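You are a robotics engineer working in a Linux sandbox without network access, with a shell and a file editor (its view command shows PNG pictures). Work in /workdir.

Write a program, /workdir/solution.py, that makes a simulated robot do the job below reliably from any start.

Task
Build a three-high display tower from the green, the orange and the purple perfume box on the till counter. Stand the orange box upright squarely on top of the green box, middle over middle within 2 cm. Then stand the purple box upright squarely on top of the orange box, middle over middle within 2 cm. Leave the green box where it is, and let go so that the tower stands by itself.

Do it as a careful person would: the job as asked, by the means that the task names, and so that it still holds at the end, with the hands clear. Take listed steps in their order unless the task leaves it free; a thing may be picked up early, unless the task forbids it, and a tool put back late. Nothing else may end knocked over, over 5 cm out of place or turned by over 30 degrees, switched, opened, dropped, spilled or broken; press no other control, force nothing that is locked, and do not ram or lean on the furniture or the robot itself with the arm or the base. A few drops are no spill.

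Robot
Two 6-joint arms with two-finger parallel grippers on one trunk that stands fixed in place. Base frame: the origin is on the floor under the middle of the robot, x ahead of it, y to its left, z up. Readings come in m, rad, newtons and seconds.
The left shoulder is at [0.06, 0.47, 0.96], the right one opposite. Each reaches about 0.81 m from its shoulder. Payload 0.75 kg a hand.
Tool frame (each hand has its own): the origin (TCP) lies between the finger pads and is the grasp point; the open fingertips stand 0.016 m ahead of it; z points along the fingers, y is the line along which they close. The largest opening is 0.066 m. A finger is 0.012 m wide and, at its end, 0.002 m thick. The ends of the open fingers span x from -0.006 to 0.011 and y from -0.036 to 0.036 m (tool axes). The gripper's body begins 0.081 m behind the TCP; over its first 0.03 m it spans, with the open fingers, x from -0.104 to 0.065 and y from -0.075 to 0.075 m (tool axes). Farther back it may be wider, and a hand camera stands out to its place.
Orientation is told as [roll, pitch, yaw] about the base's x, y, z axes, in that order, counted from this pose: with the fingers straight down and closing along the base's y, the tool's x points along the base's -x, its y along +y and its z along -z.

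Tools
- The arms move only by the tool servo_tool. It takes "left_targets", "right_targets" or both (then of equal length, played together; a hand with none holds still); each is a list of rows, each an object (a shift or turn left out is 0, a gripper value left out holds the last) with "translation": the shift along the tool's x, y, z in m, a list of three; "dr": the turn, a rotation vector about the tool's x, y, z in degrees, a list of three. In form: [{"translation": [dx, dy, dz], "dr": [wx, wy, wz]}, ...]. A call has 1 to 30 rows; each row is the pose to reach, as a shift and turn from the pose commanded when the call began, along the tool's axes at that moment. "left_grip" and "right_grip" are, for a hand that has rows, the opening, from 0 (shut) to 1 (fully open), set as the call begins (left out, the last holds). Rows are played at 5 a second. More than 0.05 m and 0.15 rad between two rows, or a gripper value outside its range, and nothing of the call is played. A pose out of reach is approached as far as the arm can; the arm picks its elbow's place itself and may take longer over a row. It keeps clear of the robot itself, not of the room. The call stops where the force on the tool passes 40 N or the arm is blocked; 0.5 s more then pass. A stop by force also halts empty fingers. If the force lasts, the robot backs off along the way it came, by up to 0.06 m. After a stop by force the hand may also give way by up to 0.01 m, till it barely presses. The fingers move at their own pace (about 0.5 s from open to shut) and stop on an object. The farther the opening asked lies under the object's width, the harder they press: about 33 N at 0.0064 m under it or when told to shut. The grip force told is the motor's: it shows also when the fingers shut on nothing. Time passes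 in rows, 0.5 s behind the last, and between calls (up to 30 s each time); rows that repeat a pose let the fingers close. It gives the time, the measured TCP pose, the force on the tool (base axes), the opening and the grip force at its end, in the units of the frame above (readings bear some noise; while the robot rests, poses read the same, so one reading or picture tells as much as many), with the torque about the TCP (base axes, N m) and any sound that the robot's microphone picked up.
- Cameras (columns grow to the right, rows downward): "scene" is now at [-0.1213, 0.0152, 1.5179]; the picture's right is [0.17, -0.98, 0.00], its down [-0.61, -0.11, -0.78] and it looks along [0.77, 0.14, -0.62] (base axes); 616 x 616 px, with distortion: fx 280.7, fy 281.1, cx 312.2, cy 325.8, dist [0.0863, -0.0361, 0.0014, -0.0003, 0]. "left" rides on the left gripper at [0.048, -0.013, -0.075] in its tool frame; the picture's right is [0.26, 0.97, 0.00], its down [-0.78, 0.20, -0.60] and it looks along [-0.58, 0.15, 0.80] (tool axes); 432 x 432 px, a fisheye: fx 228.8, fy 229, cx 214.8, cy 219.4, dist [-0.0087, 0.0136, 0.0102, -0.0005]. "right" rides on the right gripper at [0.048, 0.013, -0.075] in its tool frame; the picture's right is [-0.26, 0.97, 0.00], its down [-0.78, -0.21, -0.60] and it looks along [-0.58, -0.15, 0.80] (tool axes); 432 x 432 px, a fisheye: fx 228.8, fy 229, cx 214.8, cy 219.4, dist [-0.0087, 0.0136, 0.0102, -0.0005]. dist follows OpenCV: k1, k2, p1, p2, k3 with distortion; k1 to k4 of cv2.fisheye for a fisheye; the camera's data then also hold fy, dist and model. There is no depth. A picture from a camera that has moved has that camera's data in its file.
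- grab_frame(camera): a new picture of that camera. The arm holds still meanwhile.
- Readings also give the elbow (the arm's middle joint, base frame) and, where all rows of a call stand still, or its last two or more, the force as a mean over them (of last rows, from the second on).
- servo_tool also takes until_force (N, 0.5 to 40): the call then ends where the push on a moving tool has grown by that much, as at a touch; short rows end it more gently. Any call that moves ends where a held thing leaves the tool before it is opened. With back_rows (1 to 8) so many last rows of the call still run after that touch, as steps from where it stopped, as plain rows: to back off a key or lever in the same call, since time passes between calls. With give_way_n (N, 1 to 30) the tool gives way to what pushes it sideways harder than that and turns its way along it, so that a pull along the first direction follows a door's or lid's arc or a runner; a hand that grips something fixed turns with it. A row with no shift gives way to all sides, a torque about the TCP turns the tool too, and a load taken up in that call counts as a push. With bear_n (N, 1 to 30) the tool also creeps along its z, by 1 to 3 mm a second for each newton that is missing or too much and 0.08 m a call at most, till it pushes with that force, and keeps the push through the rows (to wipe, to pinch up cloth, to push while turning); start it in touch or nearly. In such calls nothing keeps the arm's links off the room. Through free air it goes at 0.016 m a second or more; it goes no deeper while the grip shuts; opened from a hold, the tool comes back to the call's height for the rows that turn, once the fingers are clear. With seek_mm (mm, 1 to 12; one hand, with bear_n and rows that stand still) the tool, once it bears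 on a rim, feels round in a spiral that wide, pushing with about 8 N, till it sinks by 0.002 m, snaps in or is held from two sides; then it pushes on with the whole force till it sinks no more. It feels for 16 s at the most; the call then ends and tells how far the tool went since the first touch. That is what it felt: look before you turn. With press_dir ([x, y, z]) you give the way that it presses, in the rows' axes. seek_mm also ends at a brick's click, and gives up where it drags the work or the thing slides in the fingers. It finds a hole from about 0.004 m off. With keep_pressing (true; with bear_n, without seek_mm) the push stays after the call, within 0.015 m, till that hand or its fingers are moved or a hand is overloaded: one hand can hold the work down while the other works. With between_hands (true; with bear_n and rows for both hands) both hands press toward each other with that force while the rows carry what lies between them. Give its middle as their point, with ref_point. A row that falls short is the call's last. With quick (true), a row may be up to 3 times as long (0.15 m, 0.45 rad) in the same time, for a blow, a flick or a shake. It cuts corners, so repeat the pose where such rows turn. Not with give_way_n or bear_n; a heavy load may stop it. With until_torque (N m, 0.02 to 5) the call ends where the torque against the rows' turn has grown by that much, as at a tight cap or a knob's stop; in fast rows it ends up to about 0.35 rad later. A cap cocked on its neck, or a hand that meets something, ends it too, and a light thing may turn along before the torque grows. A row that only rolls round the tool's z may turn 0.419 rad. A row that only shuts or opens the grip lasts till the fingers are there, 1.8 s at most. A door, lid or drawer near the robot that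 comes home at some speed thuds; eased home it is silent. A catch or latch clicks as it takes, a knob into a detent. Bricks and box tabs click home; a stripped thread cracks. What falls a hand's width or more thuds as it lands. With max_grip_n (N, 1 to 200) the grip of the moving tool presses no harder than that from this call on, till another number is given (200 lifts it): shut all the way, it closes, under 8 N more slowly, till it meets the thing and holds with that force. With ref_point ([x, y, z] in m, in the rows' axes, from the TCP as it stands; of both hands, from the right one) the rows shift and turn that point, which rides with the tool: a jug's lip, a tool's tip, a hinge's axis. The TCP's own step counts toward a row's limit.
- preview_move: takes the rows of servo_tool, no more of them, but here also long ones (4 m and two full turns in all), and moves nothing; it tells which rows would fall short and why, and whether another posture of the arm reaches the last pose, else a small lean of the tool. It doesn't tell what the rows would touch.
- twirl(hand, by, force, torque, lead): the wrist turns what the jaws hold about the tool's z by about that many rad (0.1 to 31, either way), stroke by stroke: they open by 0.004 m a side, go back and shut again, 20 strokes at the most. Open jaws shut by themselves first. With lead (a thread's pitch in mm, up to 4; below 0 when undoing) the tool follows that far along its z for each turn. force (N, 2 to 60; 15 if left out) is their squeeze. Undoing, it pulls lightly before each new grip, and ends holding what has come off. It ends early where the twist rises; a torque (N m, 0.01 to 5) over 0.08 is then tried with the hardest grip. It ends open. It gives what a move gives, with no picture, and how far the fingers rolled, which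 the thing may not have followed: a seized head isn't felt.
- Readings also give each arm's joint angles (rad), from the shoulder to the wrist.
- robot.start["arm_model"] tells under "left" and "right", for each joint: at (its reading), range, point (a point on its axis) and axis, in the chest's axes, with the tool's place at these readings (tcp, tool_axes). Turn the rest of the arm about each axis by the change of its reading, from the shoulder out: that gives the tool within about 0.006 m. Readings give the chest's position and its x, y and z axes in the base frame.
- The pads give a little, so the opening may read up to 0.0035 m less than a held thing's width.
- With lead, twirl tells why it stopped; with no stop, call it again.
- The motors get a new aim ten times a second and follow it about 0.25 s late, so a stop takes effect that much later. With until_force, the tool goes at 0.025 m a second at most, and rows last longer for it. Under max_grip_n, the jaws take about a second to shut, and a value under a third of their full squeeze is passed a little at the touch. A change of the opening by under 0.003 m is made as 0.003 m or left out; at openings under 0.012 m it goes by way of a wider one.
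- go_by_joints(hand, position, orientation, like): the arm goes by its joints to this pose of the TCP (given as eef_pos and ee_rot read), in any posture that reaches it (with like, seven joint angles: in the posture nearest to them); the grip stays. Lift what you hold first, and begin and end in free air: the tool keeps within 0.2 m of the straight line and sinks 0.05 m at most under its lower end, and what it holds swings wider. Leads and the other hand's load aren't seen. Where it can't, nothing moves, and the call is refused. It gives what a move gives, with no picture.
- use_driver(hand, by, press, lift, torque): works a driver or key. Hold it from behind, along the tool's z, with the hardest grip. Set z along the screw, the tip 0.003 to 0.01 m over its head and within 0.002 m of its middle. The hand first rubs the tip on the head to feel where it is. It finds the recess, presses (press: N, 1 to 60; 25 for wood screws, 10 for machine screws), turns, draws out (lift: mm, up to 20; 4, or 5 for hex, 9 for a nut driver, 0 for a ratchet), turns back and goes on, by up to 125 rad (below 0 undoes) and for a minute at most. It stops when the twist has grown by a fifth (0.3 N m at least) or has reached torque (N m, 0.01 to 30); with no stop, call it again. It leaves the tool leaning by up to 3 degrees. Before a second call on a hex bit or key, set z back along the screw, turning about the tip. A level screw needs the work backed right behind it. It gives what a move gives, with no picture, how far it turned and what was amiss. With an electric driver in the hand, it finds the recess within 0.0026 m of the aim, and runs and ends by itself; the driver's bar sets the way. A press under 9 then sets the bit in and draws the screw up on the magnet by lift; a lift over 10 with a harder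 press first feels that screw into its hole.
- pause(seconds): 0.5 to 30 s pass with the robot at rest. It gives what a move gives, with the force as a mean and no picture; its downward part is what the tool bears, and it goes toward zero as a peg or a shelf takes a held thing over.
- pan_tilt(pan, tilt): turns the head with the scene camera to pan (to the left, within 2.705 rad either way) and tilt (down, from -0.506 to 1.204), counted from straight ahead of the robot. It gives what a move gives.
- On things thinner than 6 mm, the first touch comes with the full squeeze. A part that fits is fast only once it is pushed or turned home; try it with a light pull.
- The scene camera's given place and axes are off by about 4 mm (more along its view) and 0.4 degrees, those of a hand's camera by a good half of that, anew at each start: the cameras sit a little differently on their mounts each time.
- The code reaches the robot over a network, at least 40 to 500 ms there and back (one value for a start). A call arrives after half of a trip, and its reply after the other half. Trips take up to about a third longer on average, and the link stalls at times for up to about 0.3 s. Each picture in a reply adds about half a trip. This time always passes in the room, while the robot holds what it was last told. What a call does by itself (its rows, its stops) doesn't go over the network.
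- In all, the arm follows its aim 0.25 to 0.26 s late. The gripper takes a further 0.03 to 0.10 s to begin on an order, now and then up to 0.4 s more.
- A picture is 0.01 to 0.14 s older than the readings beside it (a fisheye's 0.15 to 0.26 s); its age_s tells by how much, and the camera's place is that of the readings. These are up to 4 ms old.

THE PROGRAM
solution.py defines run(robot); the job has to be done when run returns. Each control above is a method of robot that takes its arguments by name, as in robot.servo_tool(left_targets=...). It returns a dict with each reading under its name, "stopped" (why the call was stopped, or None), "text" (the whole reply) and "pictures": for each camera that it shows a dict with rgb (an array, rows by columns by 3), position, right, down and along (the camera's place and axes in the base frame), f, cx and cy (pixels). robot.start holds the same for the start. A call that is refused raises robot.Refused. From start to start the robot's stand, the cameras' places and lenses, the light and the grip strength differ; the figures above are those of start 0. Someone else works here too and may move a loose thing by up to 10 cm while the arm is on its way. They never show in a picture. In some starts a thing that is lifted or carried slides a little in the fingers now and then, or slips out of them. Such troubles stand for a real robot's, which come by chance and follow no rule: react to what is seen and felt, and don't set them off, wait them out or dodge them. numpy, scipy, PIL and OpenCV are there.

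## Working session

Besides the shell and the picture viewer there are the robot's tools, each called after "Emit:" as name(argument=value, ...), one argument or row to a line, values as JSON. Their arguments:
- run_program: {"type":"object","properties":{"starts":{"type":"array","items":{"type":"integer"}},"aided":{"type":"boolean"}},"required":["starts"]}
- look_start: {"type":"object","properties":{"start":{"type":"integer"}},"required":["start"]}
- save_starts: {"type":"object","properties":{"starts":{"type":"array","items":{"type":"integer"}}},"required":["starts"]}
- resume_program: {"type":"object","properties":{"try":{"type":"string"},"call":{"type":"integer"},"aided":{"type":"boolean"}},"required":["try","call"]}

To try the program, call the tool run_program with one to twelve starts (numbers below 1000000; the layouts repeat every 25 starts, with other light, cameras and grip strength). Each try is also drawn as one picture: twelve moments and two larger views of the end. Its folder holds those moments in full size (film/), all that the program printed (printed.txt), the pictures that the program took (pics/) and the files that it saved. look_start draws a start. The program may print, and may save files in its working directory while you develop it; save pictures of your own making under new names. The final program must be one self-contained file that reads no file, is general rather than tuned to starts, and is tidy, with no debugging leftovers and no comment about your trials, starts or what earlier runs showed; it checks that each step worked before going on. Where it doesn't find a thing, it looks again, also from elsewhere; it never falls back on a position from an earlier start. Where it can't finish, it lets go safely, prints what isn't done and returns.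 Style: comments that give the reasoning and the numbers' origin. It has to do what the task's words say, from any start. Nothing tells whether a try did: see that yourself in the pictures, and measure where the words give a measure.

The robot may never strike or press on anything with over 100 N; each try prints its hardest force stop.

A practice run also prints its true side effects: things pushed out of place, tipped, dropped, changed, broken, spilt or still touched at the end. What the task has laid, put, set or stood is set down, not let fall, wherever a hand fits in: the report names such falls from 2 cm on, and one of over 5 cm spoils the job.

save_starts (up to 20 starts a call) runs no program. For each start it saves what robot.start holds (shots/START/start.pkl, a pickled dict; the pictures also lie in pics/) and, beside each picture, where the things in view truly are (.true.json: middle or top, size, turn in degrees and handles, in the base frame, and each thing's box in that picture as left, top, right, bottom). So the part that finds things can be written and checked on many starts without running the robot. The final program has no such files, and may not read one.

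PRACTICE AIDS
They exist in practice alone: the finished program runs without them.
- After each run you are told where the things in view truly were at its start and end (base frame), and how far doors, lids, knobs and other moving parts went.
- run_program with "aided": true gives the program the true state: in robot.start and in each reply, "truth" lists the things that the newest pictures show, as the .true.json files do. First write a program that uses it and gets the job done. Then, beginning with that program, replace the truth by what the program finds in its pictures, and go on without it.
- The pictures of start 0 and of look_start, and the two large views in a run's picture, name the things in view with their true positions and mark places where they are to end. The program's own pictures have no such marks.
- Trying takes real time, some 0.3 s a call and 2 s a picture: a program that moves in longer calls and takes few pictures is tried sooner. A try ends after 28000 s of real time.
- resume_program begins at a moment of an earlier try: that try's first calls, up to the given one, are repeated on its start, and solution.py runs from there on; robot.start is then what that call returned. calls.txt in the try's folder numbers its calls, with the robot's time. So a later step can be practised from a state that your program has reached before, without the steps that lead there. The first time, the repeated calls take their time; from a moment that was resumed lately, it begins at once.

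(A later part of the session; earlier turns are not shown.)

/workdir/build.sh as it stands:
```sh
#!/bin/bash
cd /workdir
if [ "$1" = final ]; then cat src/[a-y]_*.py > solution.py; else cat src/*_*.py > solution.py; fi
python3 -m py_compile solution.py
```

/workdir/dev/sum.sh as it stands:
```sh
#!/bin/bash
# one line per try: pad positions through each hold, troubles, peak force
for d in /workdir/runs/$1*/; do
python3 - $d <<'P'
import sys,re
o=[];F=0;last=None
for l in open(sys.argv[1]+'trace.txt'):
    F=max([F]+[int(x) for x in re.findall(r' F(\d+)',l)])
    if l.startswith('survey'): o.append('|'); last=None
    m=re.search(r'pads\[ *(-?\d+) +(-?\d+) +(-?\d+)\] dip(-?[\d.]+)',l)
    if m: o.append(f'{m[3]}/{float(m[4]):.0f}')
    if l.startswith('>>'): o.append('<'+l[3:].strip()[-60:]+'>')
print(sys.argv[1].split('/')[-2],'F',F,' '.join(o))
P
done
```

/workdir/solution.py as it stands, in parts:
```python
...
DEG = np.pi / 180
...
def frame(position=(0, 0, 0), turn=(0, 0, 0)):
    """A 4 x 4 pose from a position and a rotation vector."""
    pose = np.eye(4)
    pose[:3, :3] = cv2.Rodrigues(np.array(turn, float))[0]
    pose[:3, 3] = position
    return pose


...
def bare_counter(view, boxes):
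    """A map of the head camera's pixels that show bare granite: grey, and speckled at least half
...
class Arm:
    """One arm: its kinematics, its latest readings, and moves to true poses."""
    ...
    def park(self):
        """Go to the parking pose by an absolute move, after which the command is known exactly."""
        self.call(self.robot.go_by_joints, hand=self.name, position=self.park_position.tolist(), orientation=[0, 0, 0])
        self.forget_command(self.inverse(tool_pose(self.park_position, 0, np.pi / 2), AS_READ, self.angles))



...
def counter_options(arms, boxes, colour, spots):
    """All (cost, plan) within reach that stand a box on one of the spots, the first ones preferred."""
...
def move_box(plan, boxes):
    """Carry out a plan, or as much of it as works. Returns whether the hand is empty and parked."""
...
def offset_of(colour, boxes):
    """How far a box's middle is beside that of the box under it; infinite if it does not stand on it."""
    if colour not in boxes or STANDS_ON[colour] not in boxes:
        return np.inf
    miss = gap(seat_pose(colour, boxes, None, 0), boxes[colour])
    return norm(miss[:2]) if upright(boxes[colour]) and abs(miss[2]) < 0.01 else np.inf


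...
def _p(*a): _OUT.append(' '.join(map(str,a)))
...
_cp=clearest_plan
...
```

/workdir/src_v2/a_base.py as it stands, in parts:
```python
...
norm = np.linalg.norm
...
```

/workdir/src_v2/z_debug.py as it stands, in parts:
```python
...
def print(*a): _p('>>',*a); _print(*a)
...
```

View /workdir/runs/009_start28/film.png

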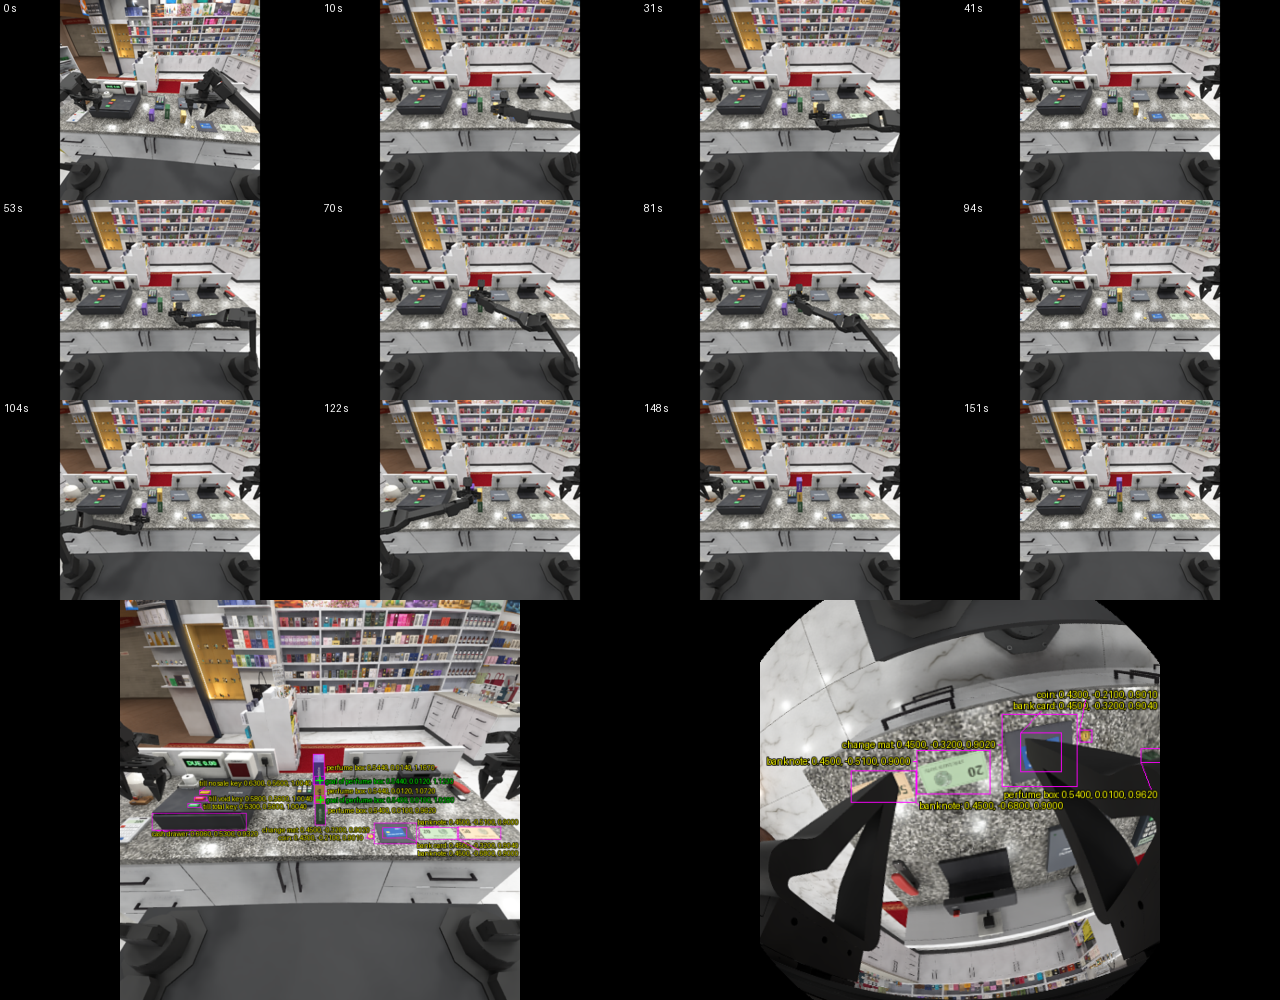

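Emit:
run_program(
  starts=[1003,2016,3107,4219,5331,6448,7559,8660,9772,10887],
)

```text
start 1003: the program ran to its end; ended at 92 s after 65 calls; force stops 0; side effects: none; picture: runs/010_start1003/film.png
truly, at the start (base frame, m): perfume box middle [0.5, -0.13, 0.947], turned 0.0 degrees; perfume box middle [0.54, 0.01, 0.962], turned 0.0 degrees; perfume box middle [0.5, 0.15, 0.947], turned 0.0 degrees; till total key middle [0.53, 0.56, 1.004], slid to -0.0 (shut 0.0, open 0.004); banknote middle [0.45, -0.51, 0.9], its own corners [[0.416, -0.44, 0.9], [0.416, -0.58, 0.9], [0.484, -0.58, 0.9], [0.484, -0.44, 0.9]], 100% lying open; bank card middle [0.45, -0.32, 0.904], turned -85.0 degrees; till void key middle [0.58, 0.56, 1.004], slid to -0.0 (shut 0.0, open 0.004); change mat middle [0.45, -0.32, 0.902], turned -90.0 degrees; banknote middle [0.45, -0.68, 0.9], its own corners [[0.416, -0.61, 0.9], [0.416, -0.75, 0.9], [0.484, -0.75, 0.9], [0.484, -0.61, 0.9]], 100% lying open; till no sale key middle [0.63, 0.56, 1.004], slid to -0.0 (shut 0.0, open 0.004); cash drawer middle [0.606, 0.53, 0.932], slid to 0.0 (shut 0.0, open 0.22); coin middle [0.43, -0.21, 0.901], turned -90.0 degrees
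truly, at the end (base frame, m): perfume box middle [0.541, 0.01, 1.072], turned 0.0 degrees; perfume box middle [0.54, 0.01, 0.962], turned 0.0 degrees; perfume box middle [0.543, 0.009, 1.167], turned 0.0 degrees; till total key middle [0.53, 0.56, 1.004], slid to -0.0 (shut 0.0, open 0.004); banknote middle [0.45, -0.51, 0.9], its own corners [[0.416, -0.44, 0.9], [0.416, -0.58, 0.9], [0.484, -0.58, 0.9], [0.484, -0.44, 0.9]], 100% lying open; till void key middle [0.58, 0.56, 1.004], slid to -0.0 (shut 0.0, open 0.004); bank card middle [0.45, -0.32, 0.904], turned -85.0 degrees; change mat middle [0.45, -0.32, 0.902], turned -90.0 degrees; till no sale key middle [0.63, 0.56, 1.004], slid to -0.0 (shut 0.0, open 0.004); banknote middle [0.45, -0.68, 0.9], its own corners [[0.416, -0.61, 0.9], [0.416, -0.75, 0.9], [0.484, -0.75, 0.9], [0.484, -0.61, 0.9]], 100% lying open; cash drawer middle [0.606, 0.53, 0.932], slid to 0.0 (shut 0.0, open 0.22); coin middle [0.43, -0.21, 0.901], turned -90.0 degrees
truly, parts that move: till total key slides from 0 (shut) to 4 (open) mm: -0 at the start, -0 to -0 on the way, -0 at the end; till void key slides from 0 (shut) to 4 (open) mm: -0 at the start, -0 to -0 on the way, -0 at the end; till no sale key slides from 0 (shut) to 4 (open) mm: -0 at the start, -0 to -0 on the way, -0 at the end; cash drawer slides from 0 (shut) to 220 (open) mm: 0 at the start, 0 to 0 on the way, 0 at the end; tag deactivator power switch turns from 0 (shut) to 50 (open) degrees: -0 at the start, -0 to -0 on the way, -0 at the end; card terminal enter key slides from 0 (shut) to 4 (open) mm: -0 at the start, -0 to -0 on the way, -0 at the end; card terminal zero key slides from 0 (shut) to 4 (open) mm: -0 at the start, -0 to -0 on the way, -0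 at the end; card terminal nine key slides from 0 (shut) to 4 (open) mm: -0 at the start, -0 to -0 on the way, -0 at the end
The tower stands.

start 2016: the program ran to its end; ended at 154 s after 86 calls; force stops 0; side effects: none; picture: runs/010_start2016/film.png
truly, at the start (base frame, m): perfume box middle [0.4, -0.18, 0.947], turned 0.0 degrees; perfume box middle [0.44, -0.04, 0.962], turned 0.0 degrees; perfume box middle [0.4, 0.1, 0.947], turned 0.0 degrees; till total key middle [0.43, 0.51, 1.004], slid to -0.0 (shut 0.0, open 0.004); till void key middle [0.48, 0.51, 1.004], slid to -0.0 (shut 0.0, open 0.004); till no sale key middle [0.53, 0.51, 1.004], slid to -0.0 (shut 0.0, open 0.004); cash drawer middle [0.506, 0.48, 0.932], slid to 0.0 (shut 0.0, open 0.22); coin middle [0.33, -0.26, 0.901], turned -90.0 degrees; bank card middle [0.35, -0.37, 0.904], turned -85.0 degrees; change mat middle [0.35, -0.37, 0.902], turned -90.0 degrees; till roll middle [0.6, 0.605, 1.027], turned -90.0 degrees; till middle [0.57, 0.48, 1.015], turned -90.0 degrees; tag deactivator power switch middle [0.595, -0.18, 0.934], turned to -0.0 degrees (shut 0.0, open 50.0); calculator middle [0.38, 0.8, 0.91], turned -90.0 degrees
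truly, at the end (base frame, m): perfume box middle [0.441, -0.038, 1.072], turned 0.0 degrees; perfume box middle [0.44, -0.04, 0.962], turned 0.0 degrees; perfume box middle [0.439, -0.039, 1.167], turned 0.0 degrees; till total key middle [0.43, 0.51, 1.004], slid to -0.0 (shut 0.0, open 0.004); till void key middle [0.48, 0.51, 1.004], slid to -0.0 (shut 0.0, open 0.004); till no sale key middle [0.53, 0.51, 1.004], slid to -0.0 (shut 0.0, open 0.004); banknote middle [0.35, -0.56, 0.9], its own corners [[0.316, -0.49, 0.9], [0.316, -0.63, 0.9], [0.384, -0.63, 0.9], [0.384, -0.49, 0.9]], 100% lying open; bank card middle [0.35, -0.37, 0.904], turned -85.0 degrees; change mat middle [0.35, -0.37, 0.902], turned -90.0 degrees; cash drawer middle [0.506, 0.48, 0.932], slid to 0.0 (shut 0.0, open 0.22); till roll middle [0.6, 0.605, 1.027], turned -90.0 degrees; coin middle [0.33, -0.26, 0.901], turned -90.0 degrees; till middle [0.57, 0.48, 1.015], turned -90.0 degrees; banknote middle [0.35, -0.73, 0.9], its own corners [[0.316, -0.66, 0.9], [0.316, -0.8, 0.9], [0.384, -0.8, 0.9], [0.384, -0.66, 0.9]], 100% lying open
truly, parts that move: till total key slides from 0 (shut) to 4 (open) mm: -0 at the start, -0 to -0 on the way, -0 at the end; till void key slides from 0 (shut) to 4 (open) mm: -0 at the start, -0 to -0 on the way, -0 at the end; till no sale key slides from 0 (shut) to 4 (open) mm: -0 at the start, -0 to -0 on the way, -0 at the end; cash drawer slides from 0 (shut) to 220 (open) mm: 0 at the start, 0 to 0 on the way, 0 at the end; tag deactivator power switch turns from 0 (shut) to 50 (open) degrees: -0 at the start, -0 to -0 on the way, -0 at the end; card terminal enter key slides from 0 (shut) to 4 (open) mm: -0 at the start, -0 to -0 on the way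, -0 at the end; card terminal zero key slides from 0 (shut) to 4 (open) mm: -0 at the start, -0 to -0 on the way, -0 at the end; card terminal nine key slides from 0 (shut) to 4 (open) mm: -0 at the start, -0 to -0 on the way, -0 at the end
Starting over, as the orange box has slid in the fingers.
The tower stands.

start 3107: the program ran to its end; ended at 152 s after 100 calls; force stops 0; side effects: none; picture: runs/010_start3107/film.png
truly, at the start (base frame, m): perfume box middle [0.5, -0.08, 0.947], turned 0.0 degrees; perfume box middle [0.54, 0.06, 0.962], turned 0.0 degrees; perfume box middle [0.5, 0.2, 0.947], turned 0.0 degrees; banknote middle [0.45, -0.46, 0.9], its own corners [[0.416, -0.39, 0.9], [0.416, -0.53, 0.9], [0.484, -0.53, 0.9], [0.484, -0.39, 0.9]], 100% lying open; banknote middle [0.45, -0.63, 0.9], its own corners [[0.416, -0.56, 0.9], [0.416, -0.7, 0.9], [0.484, -0.7, 0.9], [0.484, -0.56, 0.9]], 100% lying open; bank card middle [0.45, -0.27, 0.904], turned -85.0 degrees; change mat middle [0.45, -0.27, 0.902], turned -90.0 degrees; coin middle [0.43, -0.16, 0.901], turned -90.0 degrees
truly, at the end (base frame, m): perfume box middle [0.539, 0.061, 1.072], turned 1.0 degrees; perfume box middle [0.54, 0.06, 0.962], turned 0.0 degrees; perfume box middle [0.539, 0.062, 1.167], turned 1.0 degrees; till total key middle [0.53, 0.61, 1.004], slid to -0.0 (shut 0.0, open 0.004); banknote middle [0.45, -0.46, 0.9], its own corners [[0.416, -0.39, 0.9], [0.416, -0.53, 0.9], [0.484, -0.53, 0.9], [0.484, -0.39, 0.9]], 100% lying open; till void key middle [0.58, 0.61, 1.004], slid to -0.0 (shut 0.0, open 0.004); banknote middle [0.45, -0.63, 0.9], its own corners [[0.416, -0.56, 0.9], [0.416, -0.7, 0.9], [0.484, -0.7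, 0.9], [0.484, -0.56, 0.9]], 100% lying open; bank card middle [0.45, -0.27, 0.904], turned -85.0 degrees; change mat middle [0.45, -0.27, 0.902], turned -90.0 degrees; till no sale key middle [0.63, 0.61, 1.004], slid to -0.0 (shut 0.0, open 0.004); cash drawer middle [0.606, 0.58, 0.932], slid to 0.0 (shut 0.0, open 0.22)
truly, parts that move: till no sale key slides from 0 (shut) to 4 (open) mm: -0 at the start, -0 to -0 on the way, -0 at the end; cash drawer slides from 0 (shut) to 220 (open) mm: 0 at the start, 0 to 0 on the way, 0 at the end; till total key slides from 0 (shut) to 4 (open) mm: -0 at the start, -0 to -0 on the way, -0 at the end; till void key slides from 0 (shut) to 4 (open) mm: -0 at the start, -0 to -0 on the way, -0 at the end; tag deactivator power switch turns from 0 (shut) to 50 (open) degrees: -0 at the start, -0 to -0 on the way, -0 at the end; card terminal enter key slides from 0 (shut) to 4 (open) mm: -0 at the start, -0 to -0 on the way, -0 at the end; card terminal zero key slides from 0 (shut) to 4 (open) mm: -0 at the start, -0 to -0 on the way, -0 at the end; card terminal nine key slides from 0 (shut) to 4 (open) mm: -0 at the start, -0 to -0 on the way, -0 at the end
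Starting over, as the orange box has slid in the fingers.
Starting over, as the purple box has slid in the fingers.
The tower stands.

start 4219: the program ran to its end; ended at 97 s after 63 calls; force stops 0; side effects: none; picture: runs/010_start4219/film.png
truly, at the start (base frame, m): perfume box middle [0.5, -0.08, 0.947], turned 0.0 degrees; perfume box middle [0.54, 0.06, 0.962], turned 0.0 degrees; perfume box middle [0.5, 0.2, 0.947], turned 0.0 degrees; banknote middle [0.45, -0.46, 0.9], its own corners [[0.416, -0.39, 0.9], [0.416, -0.53, 0.9], [0.484, -0.53, 0.9], [0.484, -0.39, 0.9]], 100% lying open; banknote middle [0.45, -0.63, 0.9], its own corners [[0.416, -0.56, 0.9], [0.416, -0.7, 0.9], [0.484, -0.7, 0.9], [0.484, -0.56, 0.9]], 100% lying open; bank card middle [0.45, -0.27, 0.904], turned -85.0 degrees; change mat middle [0.45, -0.27, 0.902], turned -90.0 degrees; coin middle [0.43, -0.16, 0.901], turned -90.0 degrees
truly, at the end (base frame, m): perfume box middle [0.54, 0.061, 1.072], turned -1.0 degrees; perfume box middle [0.54, 0.06, 0.962], turned 0.0 degrees; perfume box middle [0.542, 0.06, 1.167], turned -1.0 degrees; till total key middle [0.53, 0.61, 1.004], slid to -0.0 (shut 0.0, open 0.004); banknote middle [0.45, -0.46, 0.9], its own corners [[0.416, -0.39, 0.9], [0.416, -0.53, 0.9], [0.484, -0.53, 0.9], [0.484, -0.39, 0.9]], 100% lying open; till void key middle [0.58, 0.61, 1.004], slid to -0.0 (shut 0.0, open 0.004); banknote middle [0.45, -0.63, 0.9], its own corners [[0.416, -0.56, 0.9], [0.416, -0.7, 0.9], [0.484, -0.7, 0.9], [0.484, -0.56, 0.9]], 100% lying open; bank card middle [0.45, -0.27, 0.904], turned -85.0 degrees; change mat middle [0.45, -0.27, 0.902], turned -90.0 degrees; till no sale key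 middle [0.63, 0.61, 1.004], slid to -0.0 (shut 0.0, open 0.004); cash drawer middle [0.606, 0.58, 0.932], slid to 0.0 (shut 0.0, open 0.22)
truly, parts that move: till void key slides from 0 (shut) to 4 (open) mm: -0 at the start, -0 to -0 on the way, -0 at the end; till no sale key slides from 0 (shut) to 4 (open) mm: -0 at the start, -0 to -0 on the way, -0 at the end; cash drawer slides from 0 (shut) to 220 (open) mm: 0 at the start, 0 to 0 on the way, 0 at the end; till total key slides from 0 (shut) to 4 (open) mm: -0 at the start, -0 to -0 on the way, -0 at the end; tag deactivator power switch turns from 0 (shut) to 50 (open) degrees: -0 at the start, -0 to -0 on the way, -0 at the end; card terminal enter key slides from 0 (shut) to 4 (open) mm: -0 at the start, -0 to -0 on the way, -0 at the end; card terminal zero key slides from 0 (shut) to 4 (open) mm: -0 at the start, -0 to -0 on the way, -0 at the end; card terminal nine key slides from 0 (shut) to 4 (open) mm: -0 at the start, -0 to -0 on the way, -0 at the end
The tower stands.

start 5331: the program ran to its end; ended at 114 s after 62 calls; force stops 0; side effects: none; picture: runs/010_start5331/film.png
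truly, at the start (base frame, m): perfume box middle [0.5, -0.13, 0.947], turned 0.0 degrees; perfume box middle [0.54, 0.01, 0.962], turned 0.0 degrees; perfume box middle [0.5, 0.15, 0.947], turned 0.0 degrees; till total key middle [0.53, 0.56, 1.004], slid to -0.0 (shut 0.0, open 0.004); banknote middle [0.45, -0.51, 0.9], its own corners [[0.416, -0.44, 0.9], [0.416, -0.58, 0.9], [0.484, -0.58, 0.9], [0.484, -0.44, 0.9]], 100% lying open; bank card middle [0.45, -0.32, 0.904], turned -85.0 degrees; till void key middle [0.58, 0.56, 1.004], slid to -0.0 (shut 0.0, open 0.004); change mat middle [0.45, -0.32, 0.902], turned -90.0 degrees; banknote middle [0.45, -0.68, 0.9], its own corners [[0.416, -0.61, 0.9], [0.416, -0.75, 0.9], [0.484, -0.75, 0.9], [0.484, -0.61, 0.9]], 100% lying open; till no sale key middle [0.63, 0.56, 1.004], slid to -0.0 (shut 0.0, open 0.004); cash drawer middle [0.606, 0.53, 0.932], slid to 0.0 (shut 0.0, open 0.22); coin middle [0.43, -0.21, 0.901], turned -90.0 degrees
truly, at the end (base frame, m): perfume box middle [0.542, 0.01, 1.072], turned 0.0 degrees; perfume box middle [0.54, 0.01, 0.962], turned 0.0 degrees; perfume box middle [0.542, 0.011, 1.167], turned 0.0 degrees; till total key middle [0.53, 0.56, 1.004], slid to -0.0 (shut 0.0, open 0.004); banknote middle [0.45, -0.51, 0.9], its own corners [[0.416, -0.44, 0.9], [0.416, -0.58, 0.9], [0.484, -0.58, 0.9], [0.484, -0.44, 0.9]], 100% lying open; till void key middle [0.58, 0.56, 1.004], slid to -0.0 (shut 0.0, open 0.004); bank card middle [0.45, -0.32, 0.904], turned -85.0 degrees; change mat middle [0.45, -0.32, 0.902], turned -90.0 degrees; till no sale key middle [0.63, 0.56, 1.004], slid to -0.0 (shut 0.0, open 0.004); banknote middle [0.45, -0.68, 0.9], its own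 corners [[0.416, -0.61, 0.9], [0.416, -0.75, 0.9], [0.484, -0.75, 0.9], [0.484, -0.61, 0.9]], 100% lying open; cash drawer middle [0.606, 0.53, 0.932], slid to 0.0 (shut 0.0, open 0.22); coin middle [0.43, -0.21, 0.901], turned -90.0 degrees
truly, parts that move: till total key slides from 0 (shut) to 4 (open) mm: -0 at the start, -0 to -0 on the way, -0 at the end; till void key slides from 0 (shut) to 4 (open) mm: -0 at the start, -0 to -0 on the way, -0 at the end; till no sale key slides from 0 (shut) to 4 (open) mm: -0 at the start, -0 to -0 on the way, -0 at the end; cash drawer slides from 0 (shut) to 220 (open) mm: 0 at the start, 0 to 0 on the way, 0 at the end; tag deactivator power switch turns from 0 (shut) to 50 (open) degrees: -0 at the start, -0 to -0 on the way, -0 at the end; card terminal enter key slides from 0 (shut) to 4 (open) mm: -0 at the start, -0 to -0 on the way, -0 at the end; card terminal nine key slides from 0 (shut) to 4 (open) mm: -0 at the start, -0 to -0 on the way, -0 at the end; card terminal six key slides from 0 (shut) to 4 (open) mm: -0 at the start, -0 to -0 on the way, -0 at the end
The tower stands.

start 6448: the program ran to its end; ended at 92 s after 62 calls; force stops 0; side effects: none; picture: runs/010_start6448/film.png
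truly, at the start (base frame, m): perfume box middle [0.4, -0.18, 0.947], turned 0.0 degrees; perfume box middle [0.44, -0.04, 0.962], turned 0.0 degrees; perfume box middle [0.4, 0.1, 0.947], turned 0.0 degrees; till total key middle [0.43, 0.51, 1.004], slid to -0.0 (shut 0.0, open 0.004); till void key middle [0.48, 0.51, 1.004], slid to -0.0 (shut 0.0, open 0.004); till no sale key middle [0.53, 0.51, 1.004], slid to -0.0 (shut 0.0, open 0.004); cash drawer middle [0.506, 0.48, 0.932], slid to 0.0 (shut 0.0, open 0.22); coin middle [0.33, -0.26, 0.901], turned -90.0 degrees; till roll middle [0.6, 0.605, 1.027], turned -90.0 degrees; till middle [0.57, 0.48, 1.015], turned -90.0 degrees; bank card middle [0.35, -0.37, 0.904], turned -85.0 degrees; change mat middle [0.35, -0.37, 0.902], turned -90.0 degrees; calculator middle [0.38, 0.8, 0.91], turned -90.0 degrees; tag deactivator power switch middle [0.595, -0.18, 0.934], turned to -0.0 degrees (shut 0.0, open 50.0)
truly, at the end (base frame, m): perfume box middle [0.441, -0.037, 1.072], turned 0.0 degrees; perfume box middle [0.44, -0.04, 0.962], turned 0.0 degrees; perfume box middle [0.44, -0.037, 1.167], turned 0.0 degrees; till total key middle [0.43, 0.51, 1.004], slid to -0.0 (shut 0.0, open 0.004); till void key middle [0.48, 0.51, 1.004], slid to -0.0 (shut 0.0, open 0.004); till no sale key middle [0.53, 0.51, 1.004], slid to -0.0 (shut 0.0, open 0.004); bank card middle [0.35, -0.37, 0.904], turned -85.0 degrees; banknote middle [0.35, -0.56, 0.9], its own corners [[0.316, -0.49, 0.9], [0.316, -0.63, 0.9], [0.384, -0.63, 0.9], [0.384, -0.49, 0.9]], 100% lying open; change mat middle [0.35, -0.37, 0.902], turned -90.0 degrees; cash drawer middle [0.506, 0.48, 0.932], slid to 0.0 (shut 0.0, open 0.22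); till roll middle [0.6, 0.605, 1.027], turned -90.0 degrees; coin middle [0.33, -0.26, 0.901], turned -90.0 degrees; till middle [0.57, 0.48, 1.015], turned -90.0 degrees; banknote middle [0.35, -0.73, 0.9], its own corners [[0.316, -0.66, 0.9], [0.316, -0.8, 0.9], [0.384, -0.8, 0.9], [0.384, -0.66, 0.9]], 100% lying open
truly, parts that move: till total key slides from 0 (shut) to 4 (open) mm: -0 at the start, -0 to -0 on the way, -0 at the end; till void key slides from 0 (shut) to 4 (open) mm: -0 at the start, -0 to -0 on the way, -0 at the end; till no sale key slides from 0 (shut) to 4 (open) mm: -0 at the start, -0 to -0 on the way, -0 at the end; cash drawer slides from 0 (shut) to 220 (open) mm: 0 at the start, 0 to 0 on the way, 0 at the end; tag deactivator power switch turns from 0 (shut) to 50 (open) degrees: -0 at the start, -0 to -0 on the way, -0 at the end; card terminal enter key slides from 0 (shut) to 4 (open) mm: -0 at the start, -0 to -0 on the way, -0 at the end; card terminal zero key slides from 0 (shut) to 4 (open) mm: -0 at the start, -0 to -0 on the way, -0 at the end; card terminal nine key slides from 0 (shut) to 4 (open) mm: -0 at the start, -0 to -0 on the way, -0 at the end
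The tower stands.

start 7559: the program ran to its end; ended at 94 s after 63 calls; force stops 0; side effects: none; picture: runs/010_start7559/film.png
truly, at the start (base frame, m): perfume box middle [0.5, -0.13, 0.947], turned 0.0 degrees; perfume box middle [0.54, 0.01, 0.962], turned 0.0 degrees; perfume box middle [0.5, 0.15, 0.947], turned 0.0 degrees; till total key middle [0.53, 0.56, 1.004], slid to -0.0 (shut 0.0, open 0.004); banknote middle [0.45, -0.51, 0.9], its own corners [[0.416, -0.44, 0.9], [0.416, -0.58, 0.9], [0.484, -0.58, 0.9], [0.484, -0.44, 0.9]], 100% lying open; till void key middle [0.58, 0.56, 1.004], slid to -0.0 (shut 0.0, open 0.004); bank card middle [0.45, -0.32, 0.904], turned -85.0 degrees; change mat middle [0.45, -0.32, 0.902], turned -90.0 degrees; banknote middle [0.45, -0.68, 0.9], its own corners [[0.416, -0.61, 0.9], [0.416, -0.75, 0.9], [0.484, -0.75, 0.9], [0.484, -0.61, 0.9]], 100% lying open; till no sale key middle [0.63, 0.56, 1.004], slid to -0.0 (shut 0.0, open 0.004); cash drawer middle [0.606, 0.53, 0.932], slid to 0.0 (shut 0.0, open 0.22); coin middle [0.43, -0.21, 0.901], turned -90.0 degrees
truly, at the end (base frame, m): perfume box middle [0.541, 0.009, 1.072], turned -1.0 degrees; perfume box middle [0.54, 0.01, 0.962], turned 0.0 degrees; perfume box middle [0.543, 0.007, 1.167], turned -2.0 degrees; till total key middle [0.53, 0.56, 1.004], slid to -0.0 (shut 0.0, open 0.004); banknote middle [0.45, -0.51, 0.9], its own corners [[0.416, -0.44, 0.9], [0.416, -0.58, 0.9], [0.484, -0.58, 0.9], [0.484, -0.44, 0.9]], 100% lying open; till void key middle [0.58, 0.56, 1.004], slid to -0.0 (shut 0.0, open 0.004); bank card middle [0.45, -0.32, 0.904], turned -85.0 degrees; change mat middle [0.45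, -0.32, 0.902], turned -90.0 degrees; till no sale key middle [0.63, 0.56, 1.004], slid to -0.0 (shut 0.0, open 0.004); banknote middle [0.45, -0.68, 0.9], its own corners [[0.416, -0.61, 0.9], [0.416, -0.75, 0.9], [0.484, -0.75, 0.9], [0.484, -0.61, 0.9]], 100% lying open; cash drawer middle [0.606, 0.53, 0.932], slid to 0.0 (shut 0.0, open 0.22); coin middle [0.43, -0.21, 0.901], turned -90.0 degrees
truly, parts that move: till total key slides from 0 (shut) to 4 (open) mm: -0 at the start, -0 to -0 on the way, -0 at the end; till void key slides from 0 (shut) to 4 (open) mm: -0 at the start, -0 to -0 on the way, -0 at the end; till no sale key slides from 0 (shut) to 4 (open) mm: -0 at the start, -0 to -0 on the way, -0 at the end; cash drawer slides from 0 (shut) to 220 (open) mm: 0 at the start, 0 to 0 on the way, 0 at the end; tag deactivator power switch turns from 0 (shut) to 50 (open) degrees: -0 at the start, -0 to -0 on the way, -0 at the end; card terminal zero key slides from 0 (shut) to 4 (open) mm: -0 at the start, -0 to -0 on the way, -0 at the end; card terminal clear key slides from 0 (shut) to 4 (open) mm: -0 at the start, -0 to -0 on the way, -0 at the end; card terminal eight key slides from 0 (shut) to 4 (open) mm: -0 at the start, -0 to -0 on the way, -0 at the end
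The tower stands.

start 8660: the program ran to its end; ended at 100 s after 64 calls; force stops 0; side effects: none; picture: runs/010_start8660/film.png
truly, at the start (base frame, m): perfume box middle [0.5, -0.08, 0.947], turned 0.0 degrees; perfume box middle [0.54, 0.06, 0.962], turned 0.0 degrees; perfume box middle [0.5, 0.2, 0.947], turned 0.0 degrees; banknote middle [0.45, -0.46, 0.9], its own corners [[0.416, -0.39, 0.9], [0.416, -0.53, 0.9], [0.484, -0.53, 0.9], [0.484, -0.39, 0.9]], 100% lying open; banknote middle [0.45, -0.63, 0.9], its own corners [[0.416, -0.56, 0.9], [0.416, -0.7, 0.9], [0.484, -0.7, 0.9], [0.484, -0.56, 0.9]], 100% lying open; bank card middle [0.45, -0.27, 0.904], turned -85.0 degrees; change mat middle [0.45, -0.27, 0.902], turned -90.0 degrees; coin middle [0.43, -0.16, 0.901], turned -90.0 degrees
truly, at the end (base frame, m): perfume box middle [0.542, 0.061, 1.072], turned 0.0 degrees; perfume box middle [0.54, 0.06, 0.962], turned 0.0 degrees; perfume box middle [0.542, 0.062, 1.167], turned -1.0 degrees; till total key middle [0.53, 0.61, 1.004], slid to -0.0 (shut 0.0, open 0.004); banknote middle [0.45, -0.46, 0.9], its own corners [[0.416, -0.39, 0.9], [0.416, -0.53, 0.9], [0.484, -0.53, 0.9], [0.484, -0.39, 0.9]], 100% lying open; till void key middle [0.58, 0.61, 1.004], slid to -0.0 (shut 0.0, open 0.004); banknote middle [0.45, -0.63, 0.9], its own corners [[0.416, -0.56, 0.9], [0.416, -0.7, 0.9], [0.484, -0.7, 0.9], [0.484, -0.56, 0.9]], 100% lying open; bank card middle [0.45, -0.27, 0.904], turned -85.0 degrees; change mat middle [0.45, -0.27, 0.902], turned -90.0 degrees; till no sale key middle [0.63, 0.61, 1.004], slid to -0.0 (shut 0.0, open 0.004); cash drawer middle [0.606, 0.58, 0.932], slid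 to 0.0 (shut 0.0, open 0.22)
truly, parts that move: till void key slides from 0 (shut) to 4 (open) mm: -0 at the start, -0 to -0 on the way, -0 at the end; cash drawer slides from 0 (shut) to 220 (open) mm: 0 at the start, 0 to 0 on the way, 0 at the end; till total key slides from 0 (shut) to 4 (open) mm: -0 at the start, -0 to -0 on the way, -0 at the end; till no sale key slides from 0 (shut) to 4 (open) mm: -0 at the start, -0 to -0 on the way, -0 at the end; tag deactivator power switch turns from 0 (shut) to 50 (open) degrees: -0 at the start, -0 to -0 on the way, -0 at the end; card terminal enter key slides from 0 (shut) to 4 (open) mm: -0 at the start, -0 to -0 on the way, -0 at the end; card terminal zero key slides from 0 (shut) to 4 (open) mm: -0 at the start, -0 to -0 on the way, -0 at the end; card terminal nine key slides from 0 (shut) to 4 (open) mm: -0 at the start, -0 to -0 on the way, -0 at the end
The tower stands.

start 9772: the program ran to its end; ended at 94 s after 63 calls; force stops 0; side effects: none; picture: runs/010_start9772/film.png
truly, at the start (base frame, m): perfume box middle [0.4, -0.18, 0.947], turned 0.0 degrees; perfume box middle [0.44, -0.04, 0.962], turned 0.0 degrees; perfume box middle [0.4, 0.1, 0.947], turned 0.0 degrees; till total key middle [0.43, 0.51, 1.004], slid to -0.0 (shut 0.0, open 0.004); till void key middle [0.48, 0.51, 1.004], slid to -0.0 (shut 0.0, open 0.004); till no sale key middle [0.53, 0.51, 1.004], slid to -0.0 (shut 0.0, open 0.004); cash drawer middle [0.506, 0.48, 0.932], slid to 0.0 (shut 0.0, open 0.22); coin middle [0.33, -0.26, 0.901], turned -90.0 degrees; till roll middle [0.6, 0.605, 1.027], turned -90.0 degrees; bank card middle [0.35, -0.37, 0.904], turned -85.0 degrees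; change mat middle [0.35, -0.37, 0.902], turned -90.0 degrees; till middle [0.57, 0.48, 1.015], turned -90.0 degrees; tag deactivator power switch middle [0.595, -0.18, 0.934], turned to -0.0 degrees (shut 0.0, open 50.0); calculator middle [0.38, 0.8, 0.91], turned -90.0 degrees
truly, at the end (base frame, m): perfume box middle [0.441, -0.04, 1.072], turned 0.0 degrees; perfume box middle [0.44, -0.04, 0.962], turned 0.0 degrees; perfume box middle [0.441, -0.041, 1.167], turned -1.0 degrees; till total key middle [0.43, 0.51, 1.004], slid to -0.0 (shut 0.0, open 0.004); till void key middle [0.48, 0.51, 1.004], slid to -0.0 (shut 0.0, open 0.004); till no sale key middle [0.53, 0.51, 1.004], slid to -0.0 (shut 0.0, open 0.004); bank card middle [0.35, -0.37, 0.904], turned -85.0 degrees; banknote middle [0.35, -0.56, 0.9], its own corners [[0.316, -0.49, 0.9], [0.316, -0.63, 0.9], [0.384, -0.63, 0.9], [0.384, -0.49, 0.9]], 100% lying open; change mat middle [0.35, -0.37, 0.902], turned -90.0 degrees; cash drawer middle [0.506, 0.48, 0.932], slid to 0.0 (shut 0.0, open 0.22); till roll middle [0.6, 0.605, 1.027], turned -90.0 degrees; coin middle [0.33, -0.26, 0.901], turned -90.0 degrees; till middle [0.57, 0.48, 1.015], turned -90.0 degrees; banknote middle [0.35, -0.73, 0.9], its own corners [[0.316, -0.66, 0.9], [0.316, -0.8, 0.9], [0.384, -0.8, 0.9], [0.384, -0.66, 0.9]], 100% lying open
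truly, parts that move: till total key slides from 0 (shut) to 4 (open) mm: -0 at the start, -0 to -0 on the way, -0 at the end; till void key slides from 0 (shut) to 4 (open) mm: -0 at the start, -0 to -0 on the way, -0 at the end; till no sale key slides from 0 (shut) to 4 (open) mm: -0 at the start, -0 to -0 on the way, -0 at the end; cash drawer slides from 0 (shut) to 220 (open) mm: 0 at the start, 0 to 0 on the way, 0 at the end; tag deactivator power switch turns from 0 (shut) to 50 (open) degrees: -0 at the start, -0 to -0 on the way, -0 at the end; card terminal enter key slides from 0 (shut) to 4 (open) mm: -0 at the start, -0 to -0 on the way, -0 at the end; card terminal zero key slides from 0 (shut) to 4 (open) mm: -0 at the start, -0 to -0 on the way, -0 at the end; card terminal nine key slides from 0 (shut) to 4 (open) mm: -0 at the start, -0 to -0 on the way, -0 at the end
The tower stands.

start 10887: the program ran to its end; ended at 160 s after 81 calls; force stops 0; side effects: none; picture: runs/010_start10887/film.png
truly, at the start (base frame, m): perfume box middle [0.5, -0.13, 0.947], turned 0.0 degrees; perfume box middle [0.54, 0.01, 0.962], turned 0.0 degrees; perfume box middle [0.5, 0.15, 0.947], turned 0.0 degrees; till total key middle [0.53, 0.56, 1.004], slid to -0.0 (shut 0.0, open 0.004); banknote middle [0.45, -0.51, 0.9], its own corners [[0.416, -0.44, 0.9], [0.416, -0.58, 0.9], [0.484, -0.58, 0.9], [0.484, -0.44, 0.9]], 100% lying open; bank card middle [0.45, -0.32, 0.904], turned -85.0 degrees; till void key middle [0.58, 0.56, 1.004], slid to -0.0 (shut 0.0, open 0.004); change mat middle [0.45, -0.32, 0.902], turned -90.0 degrees; banknote middle [0.45, -0.68, 0.9], its own corners [[0.416, -0.61, 0.9], [0.416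, -0.75, 0.9], [0.484, -0.75, 0.9], [0.484, -0.61, 0.9]], 100% lying open; till no sale key middle [0.63, 0.56, 1.004], slid to -0.0 (shut 0.0, open 0.004); cash drawer middle [0.606, 0.53, 0.932], slid to 0.0 (shut 0.0, open 0.22); coin middle [0.43, -0.21, 0.901], turned -90.0 degrees
truly, at the end (base frame, m): perfume box middle [0.54, 0.008, 1.072], turned 0.0 degrees; perfume box middle [0.54, 0.01, 0.962], turned 0.0 degrees; perfume box middle [0.543, 0.009, 1.167], turned -2.0 degrees; till total key middle [0.53, 0.56, 1.004], slid to -0.0 (shut 0.0, open 0.004); banknote middle [0.45, -0.51, 0.9], its own corners [[0.416, -0.44, 0.9], [0.416, -0.58, 0.9], [0.484, -0.58, 0.9], [0.484, -0.44, 0.9]], 100% lying open; till void key middle [0.58, 0.56, 1.004], slid to -0.0 (shut 0.0, open 0.004); bank card middle [0.45, -0.32, 0.904], turned -85.0 degrees; change mat middle [0.45, -0.32, 0.902], turned -90.0 degrees; till no sale key middle [0.63, 0.56, 1.004], slid to -0.0 (shut 0.0, open 0.004); banknote middle [0.45, -0.68, 0.9], its own corners [[0.416, -0.61, 0.9], [0.416, -0.75, 0.9], [0.484, -0.75, 0.9], [0.484, -0.61, 0.9]], 100% lying open; cash drawer middle [0.606, 0.53, 0.932], slid to 0.0 (shut 0.0, open 0.22); coin middle [0.43, -0.21, 0.901], turned -90.0 degrees
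truly, parts that move: till total key slides from 0 (shut) to 4 (open) mm: -0 at the start, -0 to -0 on the way, -0 at the end; till void key slides from 0 (shut) to 4 (open) mm: -0 at the start, -0 to -0 on the way, -0 at the end; till no sale key slides from 0 (shut) to 4 (open) mm: -0 at the start, -0 to -0 on the way, -0 at the end; cash drawer slides from 0 (shut) to 220 (open) mm: 0 at the start, 0 to 0 on the way, 0 at the end; tag deactivator power switch turns from 0 (shut) to 50 (open) degrees: -0 at the start, -0 to -0 on the way, -0 at the end; card terminal enter key slides from 0 (shut) to 4 (open) mm: -0 at the start, -0 to -0 on the way, -0 at the end; card terminal zero key slides from 0 (shut) to 4 (open) mm: -0 at the start, -0 to -0 on the way, -0 at the end; card terminal nine key slides from 0 (shut) to 4 (open) mm: -0 at the start, -0 to -0 on the way, -0 at the end
Starting over, as the purple box has slid in the fingers.
The tower stands.
```

```bash
cd /workdir && dev/sum.sh 010 | sed 's/<The tower stands.>//; s/<Starting over, as the/</'; python3 - <<'E'
import re,glob
# lowest shares and largest missing counts, head-camera offsets, release heights
import numpy as np
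low=[];off=[];rel=[];sur=[]
for d in sorted(glob.glob('/workdir/runs/009*')+glob.glob('/workdir/runs/010*')):
    L=open(d+'/trace.txt').read().split('\n'); last=None
    for i,l in enumerate(L):
        if l.startswith('look'):
            last=l; sur.append(int(re.search(r' s(\d+)',l)[1]))
            for c,a,b in re.findall(r' ([gop])(\d+)/(\d+)',l):
                if int(b)>=20 and int(a)/int(b)<.72: low.append((int(b)-int(a),d[-10:],l.split()[1],f'{c}{a}/{b}',(re.search(r'rel\[(\S+)',l) or [0,''])[1]))
        if re.search(r'call \w+ 1 ',l) and 'rel' in last: rel.append(float(re.search(r'rel\[\S+ \S+ (\S+)',last)[1]))
    s=[l for l in L if l.startswith('survey')][-1]
    P=np.array([[float(x) for x in m] for m in re.findall(r'\[(\S+) (\S+) ',s)])
    off.append(np.round(np.linalg.norm(np.diff(P,axis=0),axis=1)).astype(int).tolist())
print(sorted(low)[::-1][:22]); print(off); print(sorted(rel)[:3],sorted(rel)[-6:]); print(sorted(sur)[-8:])
E
```

```text
010_start1003 F 34 | 5/15 5/15 4/15 5/15 4/15 5/15 5/14 | 16/10 15/10 15/10 15/10 16/10 16/10 16/10 16/9 | 
010_start10887 F 33 | 6/15 7/15 7/15 7/15 7/15 7/15 7/15 | 41/9 < purple box has slid in the fingers.> 42/9 | 15/10 15/10 14/10 14/10 15/11 15/11 16/11 | 
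010_start2016 F 31 | 19/24 < orange box has slid in the fingers.> 19/24 19/24 20/24 | 1/25 6/26 5/26 5/26 11/28 10/28 10/27 | 0/25 0/25 0/25 0/25 2/26 2/27 2/27 | 
010_start3107 F 34 | 23/20 < orange box has slid in the fingers.> 23/20 | 5/20 5/20 5/20 4/20 5/20 5/20 5/20 | 27/25 <Starting over, as the purple box has slid in the fingers.> 27/25 | 3/25 3/25 3/24 3/25 8/27 8/28 8/28 | 
010_start4219 F 32 | 3/20 4/20 4/20 4/20 4/20 4/20 4/20 | -1/25 -1/25 -1/25 0/25 -1/25 -1/25 -1/25 | 
010_start5331 F 34 | 7/15 8/15 7/15 8/15 8/15 8/15 7/15 | 15/10 15/10 15/10 15/10 15/10 15/10 15/10 | 
010_start6448 F 34 | 0/25 0/25 0/25 0/24 0/25 0/25 0/25 | 0/25 0/25 0/25 0/25 0/25 0/25 0/24 | 
010_start7559 F 33 | 9/15 9/14 9/14 9/15 10/14 10/15 10/14 | 14/10 14/10 14/10 14/10 14/10 13/10 14/10 | 
010_start8660 F 31 | -1/21 3/21 3/21 3/21 3/21 3/21 3/21 | -1/25 -1/25 0/25 -1/25 -1/25 -1/25 0/25 | 
010_start9772 F 32 | 1/25 2/25 1/25 1/25 1/25 2/25 2/24 | 0/25 1/25 1/24 1/25 1/25 1/25 1/25 | 
[(32, '09_start14', '9', 'g0/32', '-1.8'), (29, '09_start11', '9', 'g0/29', '-2.4'), (28, '_start9772', '9', 'g0/28', '-2.0'), (27, '_start6448', '9', 'g0/27', '-3.8'), (25, '09_start14', '16', 'o0/25', ''), (25, '09_start14', '15', 'o0/25', '0.2'), (25, '09_start11', '15', 'o0/25', '0.0'), (24, '_start9772', '15', 'o0/24', '1.2'), (24, '_start3107', '15', 'g0/24', '-4.5'), (24, '09_start11', '16', 'o0/24', ''), (23, '_start6448', '15', 'o0/23', '3.4'), (20, '_start8660', '10', 'g0/20', '-1.7'), (8, '_start3107', '16', 'g13/21', '0.1'), (7, '_start6448', '14', 'o13/20', '3.4'), (7, '_start4219', '10', 'g15/22', '-1.2'), (7, '_start2016', '22', 'o16/23', '0.8')]
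[[1, 4], [2, 6], [5, 2], [1, 4], [4, 7], [8, 4], [5, 3], [1, 1], [3, 2], [1, 8], [3, 4], [6, 3], [3, 3], [2, 3], [1, 5], [3, 3], [4, 4], [1, 2]]
[-0.8, -0.4, 0.2] [1.6, 2.1, 3.0, 3.3, 3.4, 3.7]
[4, 4, 4, 4, 4, 5, 5, 5]
```

```bash
cd /workdir && cat > dev/shuffle_tail.py <<'E'

# ---- scenario: displace one box with the robot, then start from the stale survey
_job=_run
def _run(robot):
    global survey
    rng=np.random.default_rng(int(robot.start['pictures']['scene']['f']*1000))
    arms=[Arm(robot,n) for n in('left','right')]
    for a in arms: a.park()
    view,boxes=survey(robot); bare=bare_counter(view,boxes)
    for _ in range(200):
        c=rng.choice(['orange','orange','purple','green']); a=rng.uniform(0,2*np.pi); d=rng.uniform(.03,.10); yaw=rng.uniform(-25,25)*DEG*(c!='green' or .5)
        spot=frame(boxes[c][:3,3]+[d*np.cos(a),d*np.sin(a),0],(0,0,yaw))
        g=boxes['green'][:3,3]
        if not(-.11<spot[0,3]-g[0]<.05) or any(norm(spot[:2,3]-p[:2,3])<.085 for k,p in boxes.items() if k!=c) or norm(spot[:2,3]-g[:2]-[-.11,-.22])<.06: continue
        plan=_cp(counter_options(arms,boxes,c,[spot]),boxes)
        if plan: break
    print('SETUP',c,np.round((spot[:2,3]-boxes[c][:2,3])*1e3),round(yaw/DEG))
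    move_box(plan,boxes); _p('SETUP DONE')
    real=survey; st=[1]
    def survey(r):
        v,b=real(r)
        if st and (c!='purple' or offset_of('orange',b)<.02): st.pop(); b={**b,c:boxes[c]}
        return v,b
    _job(robot)
E
./build.sh && cat dev/shuffle_tail.py >> solution.py
```

```text
(no output)
```

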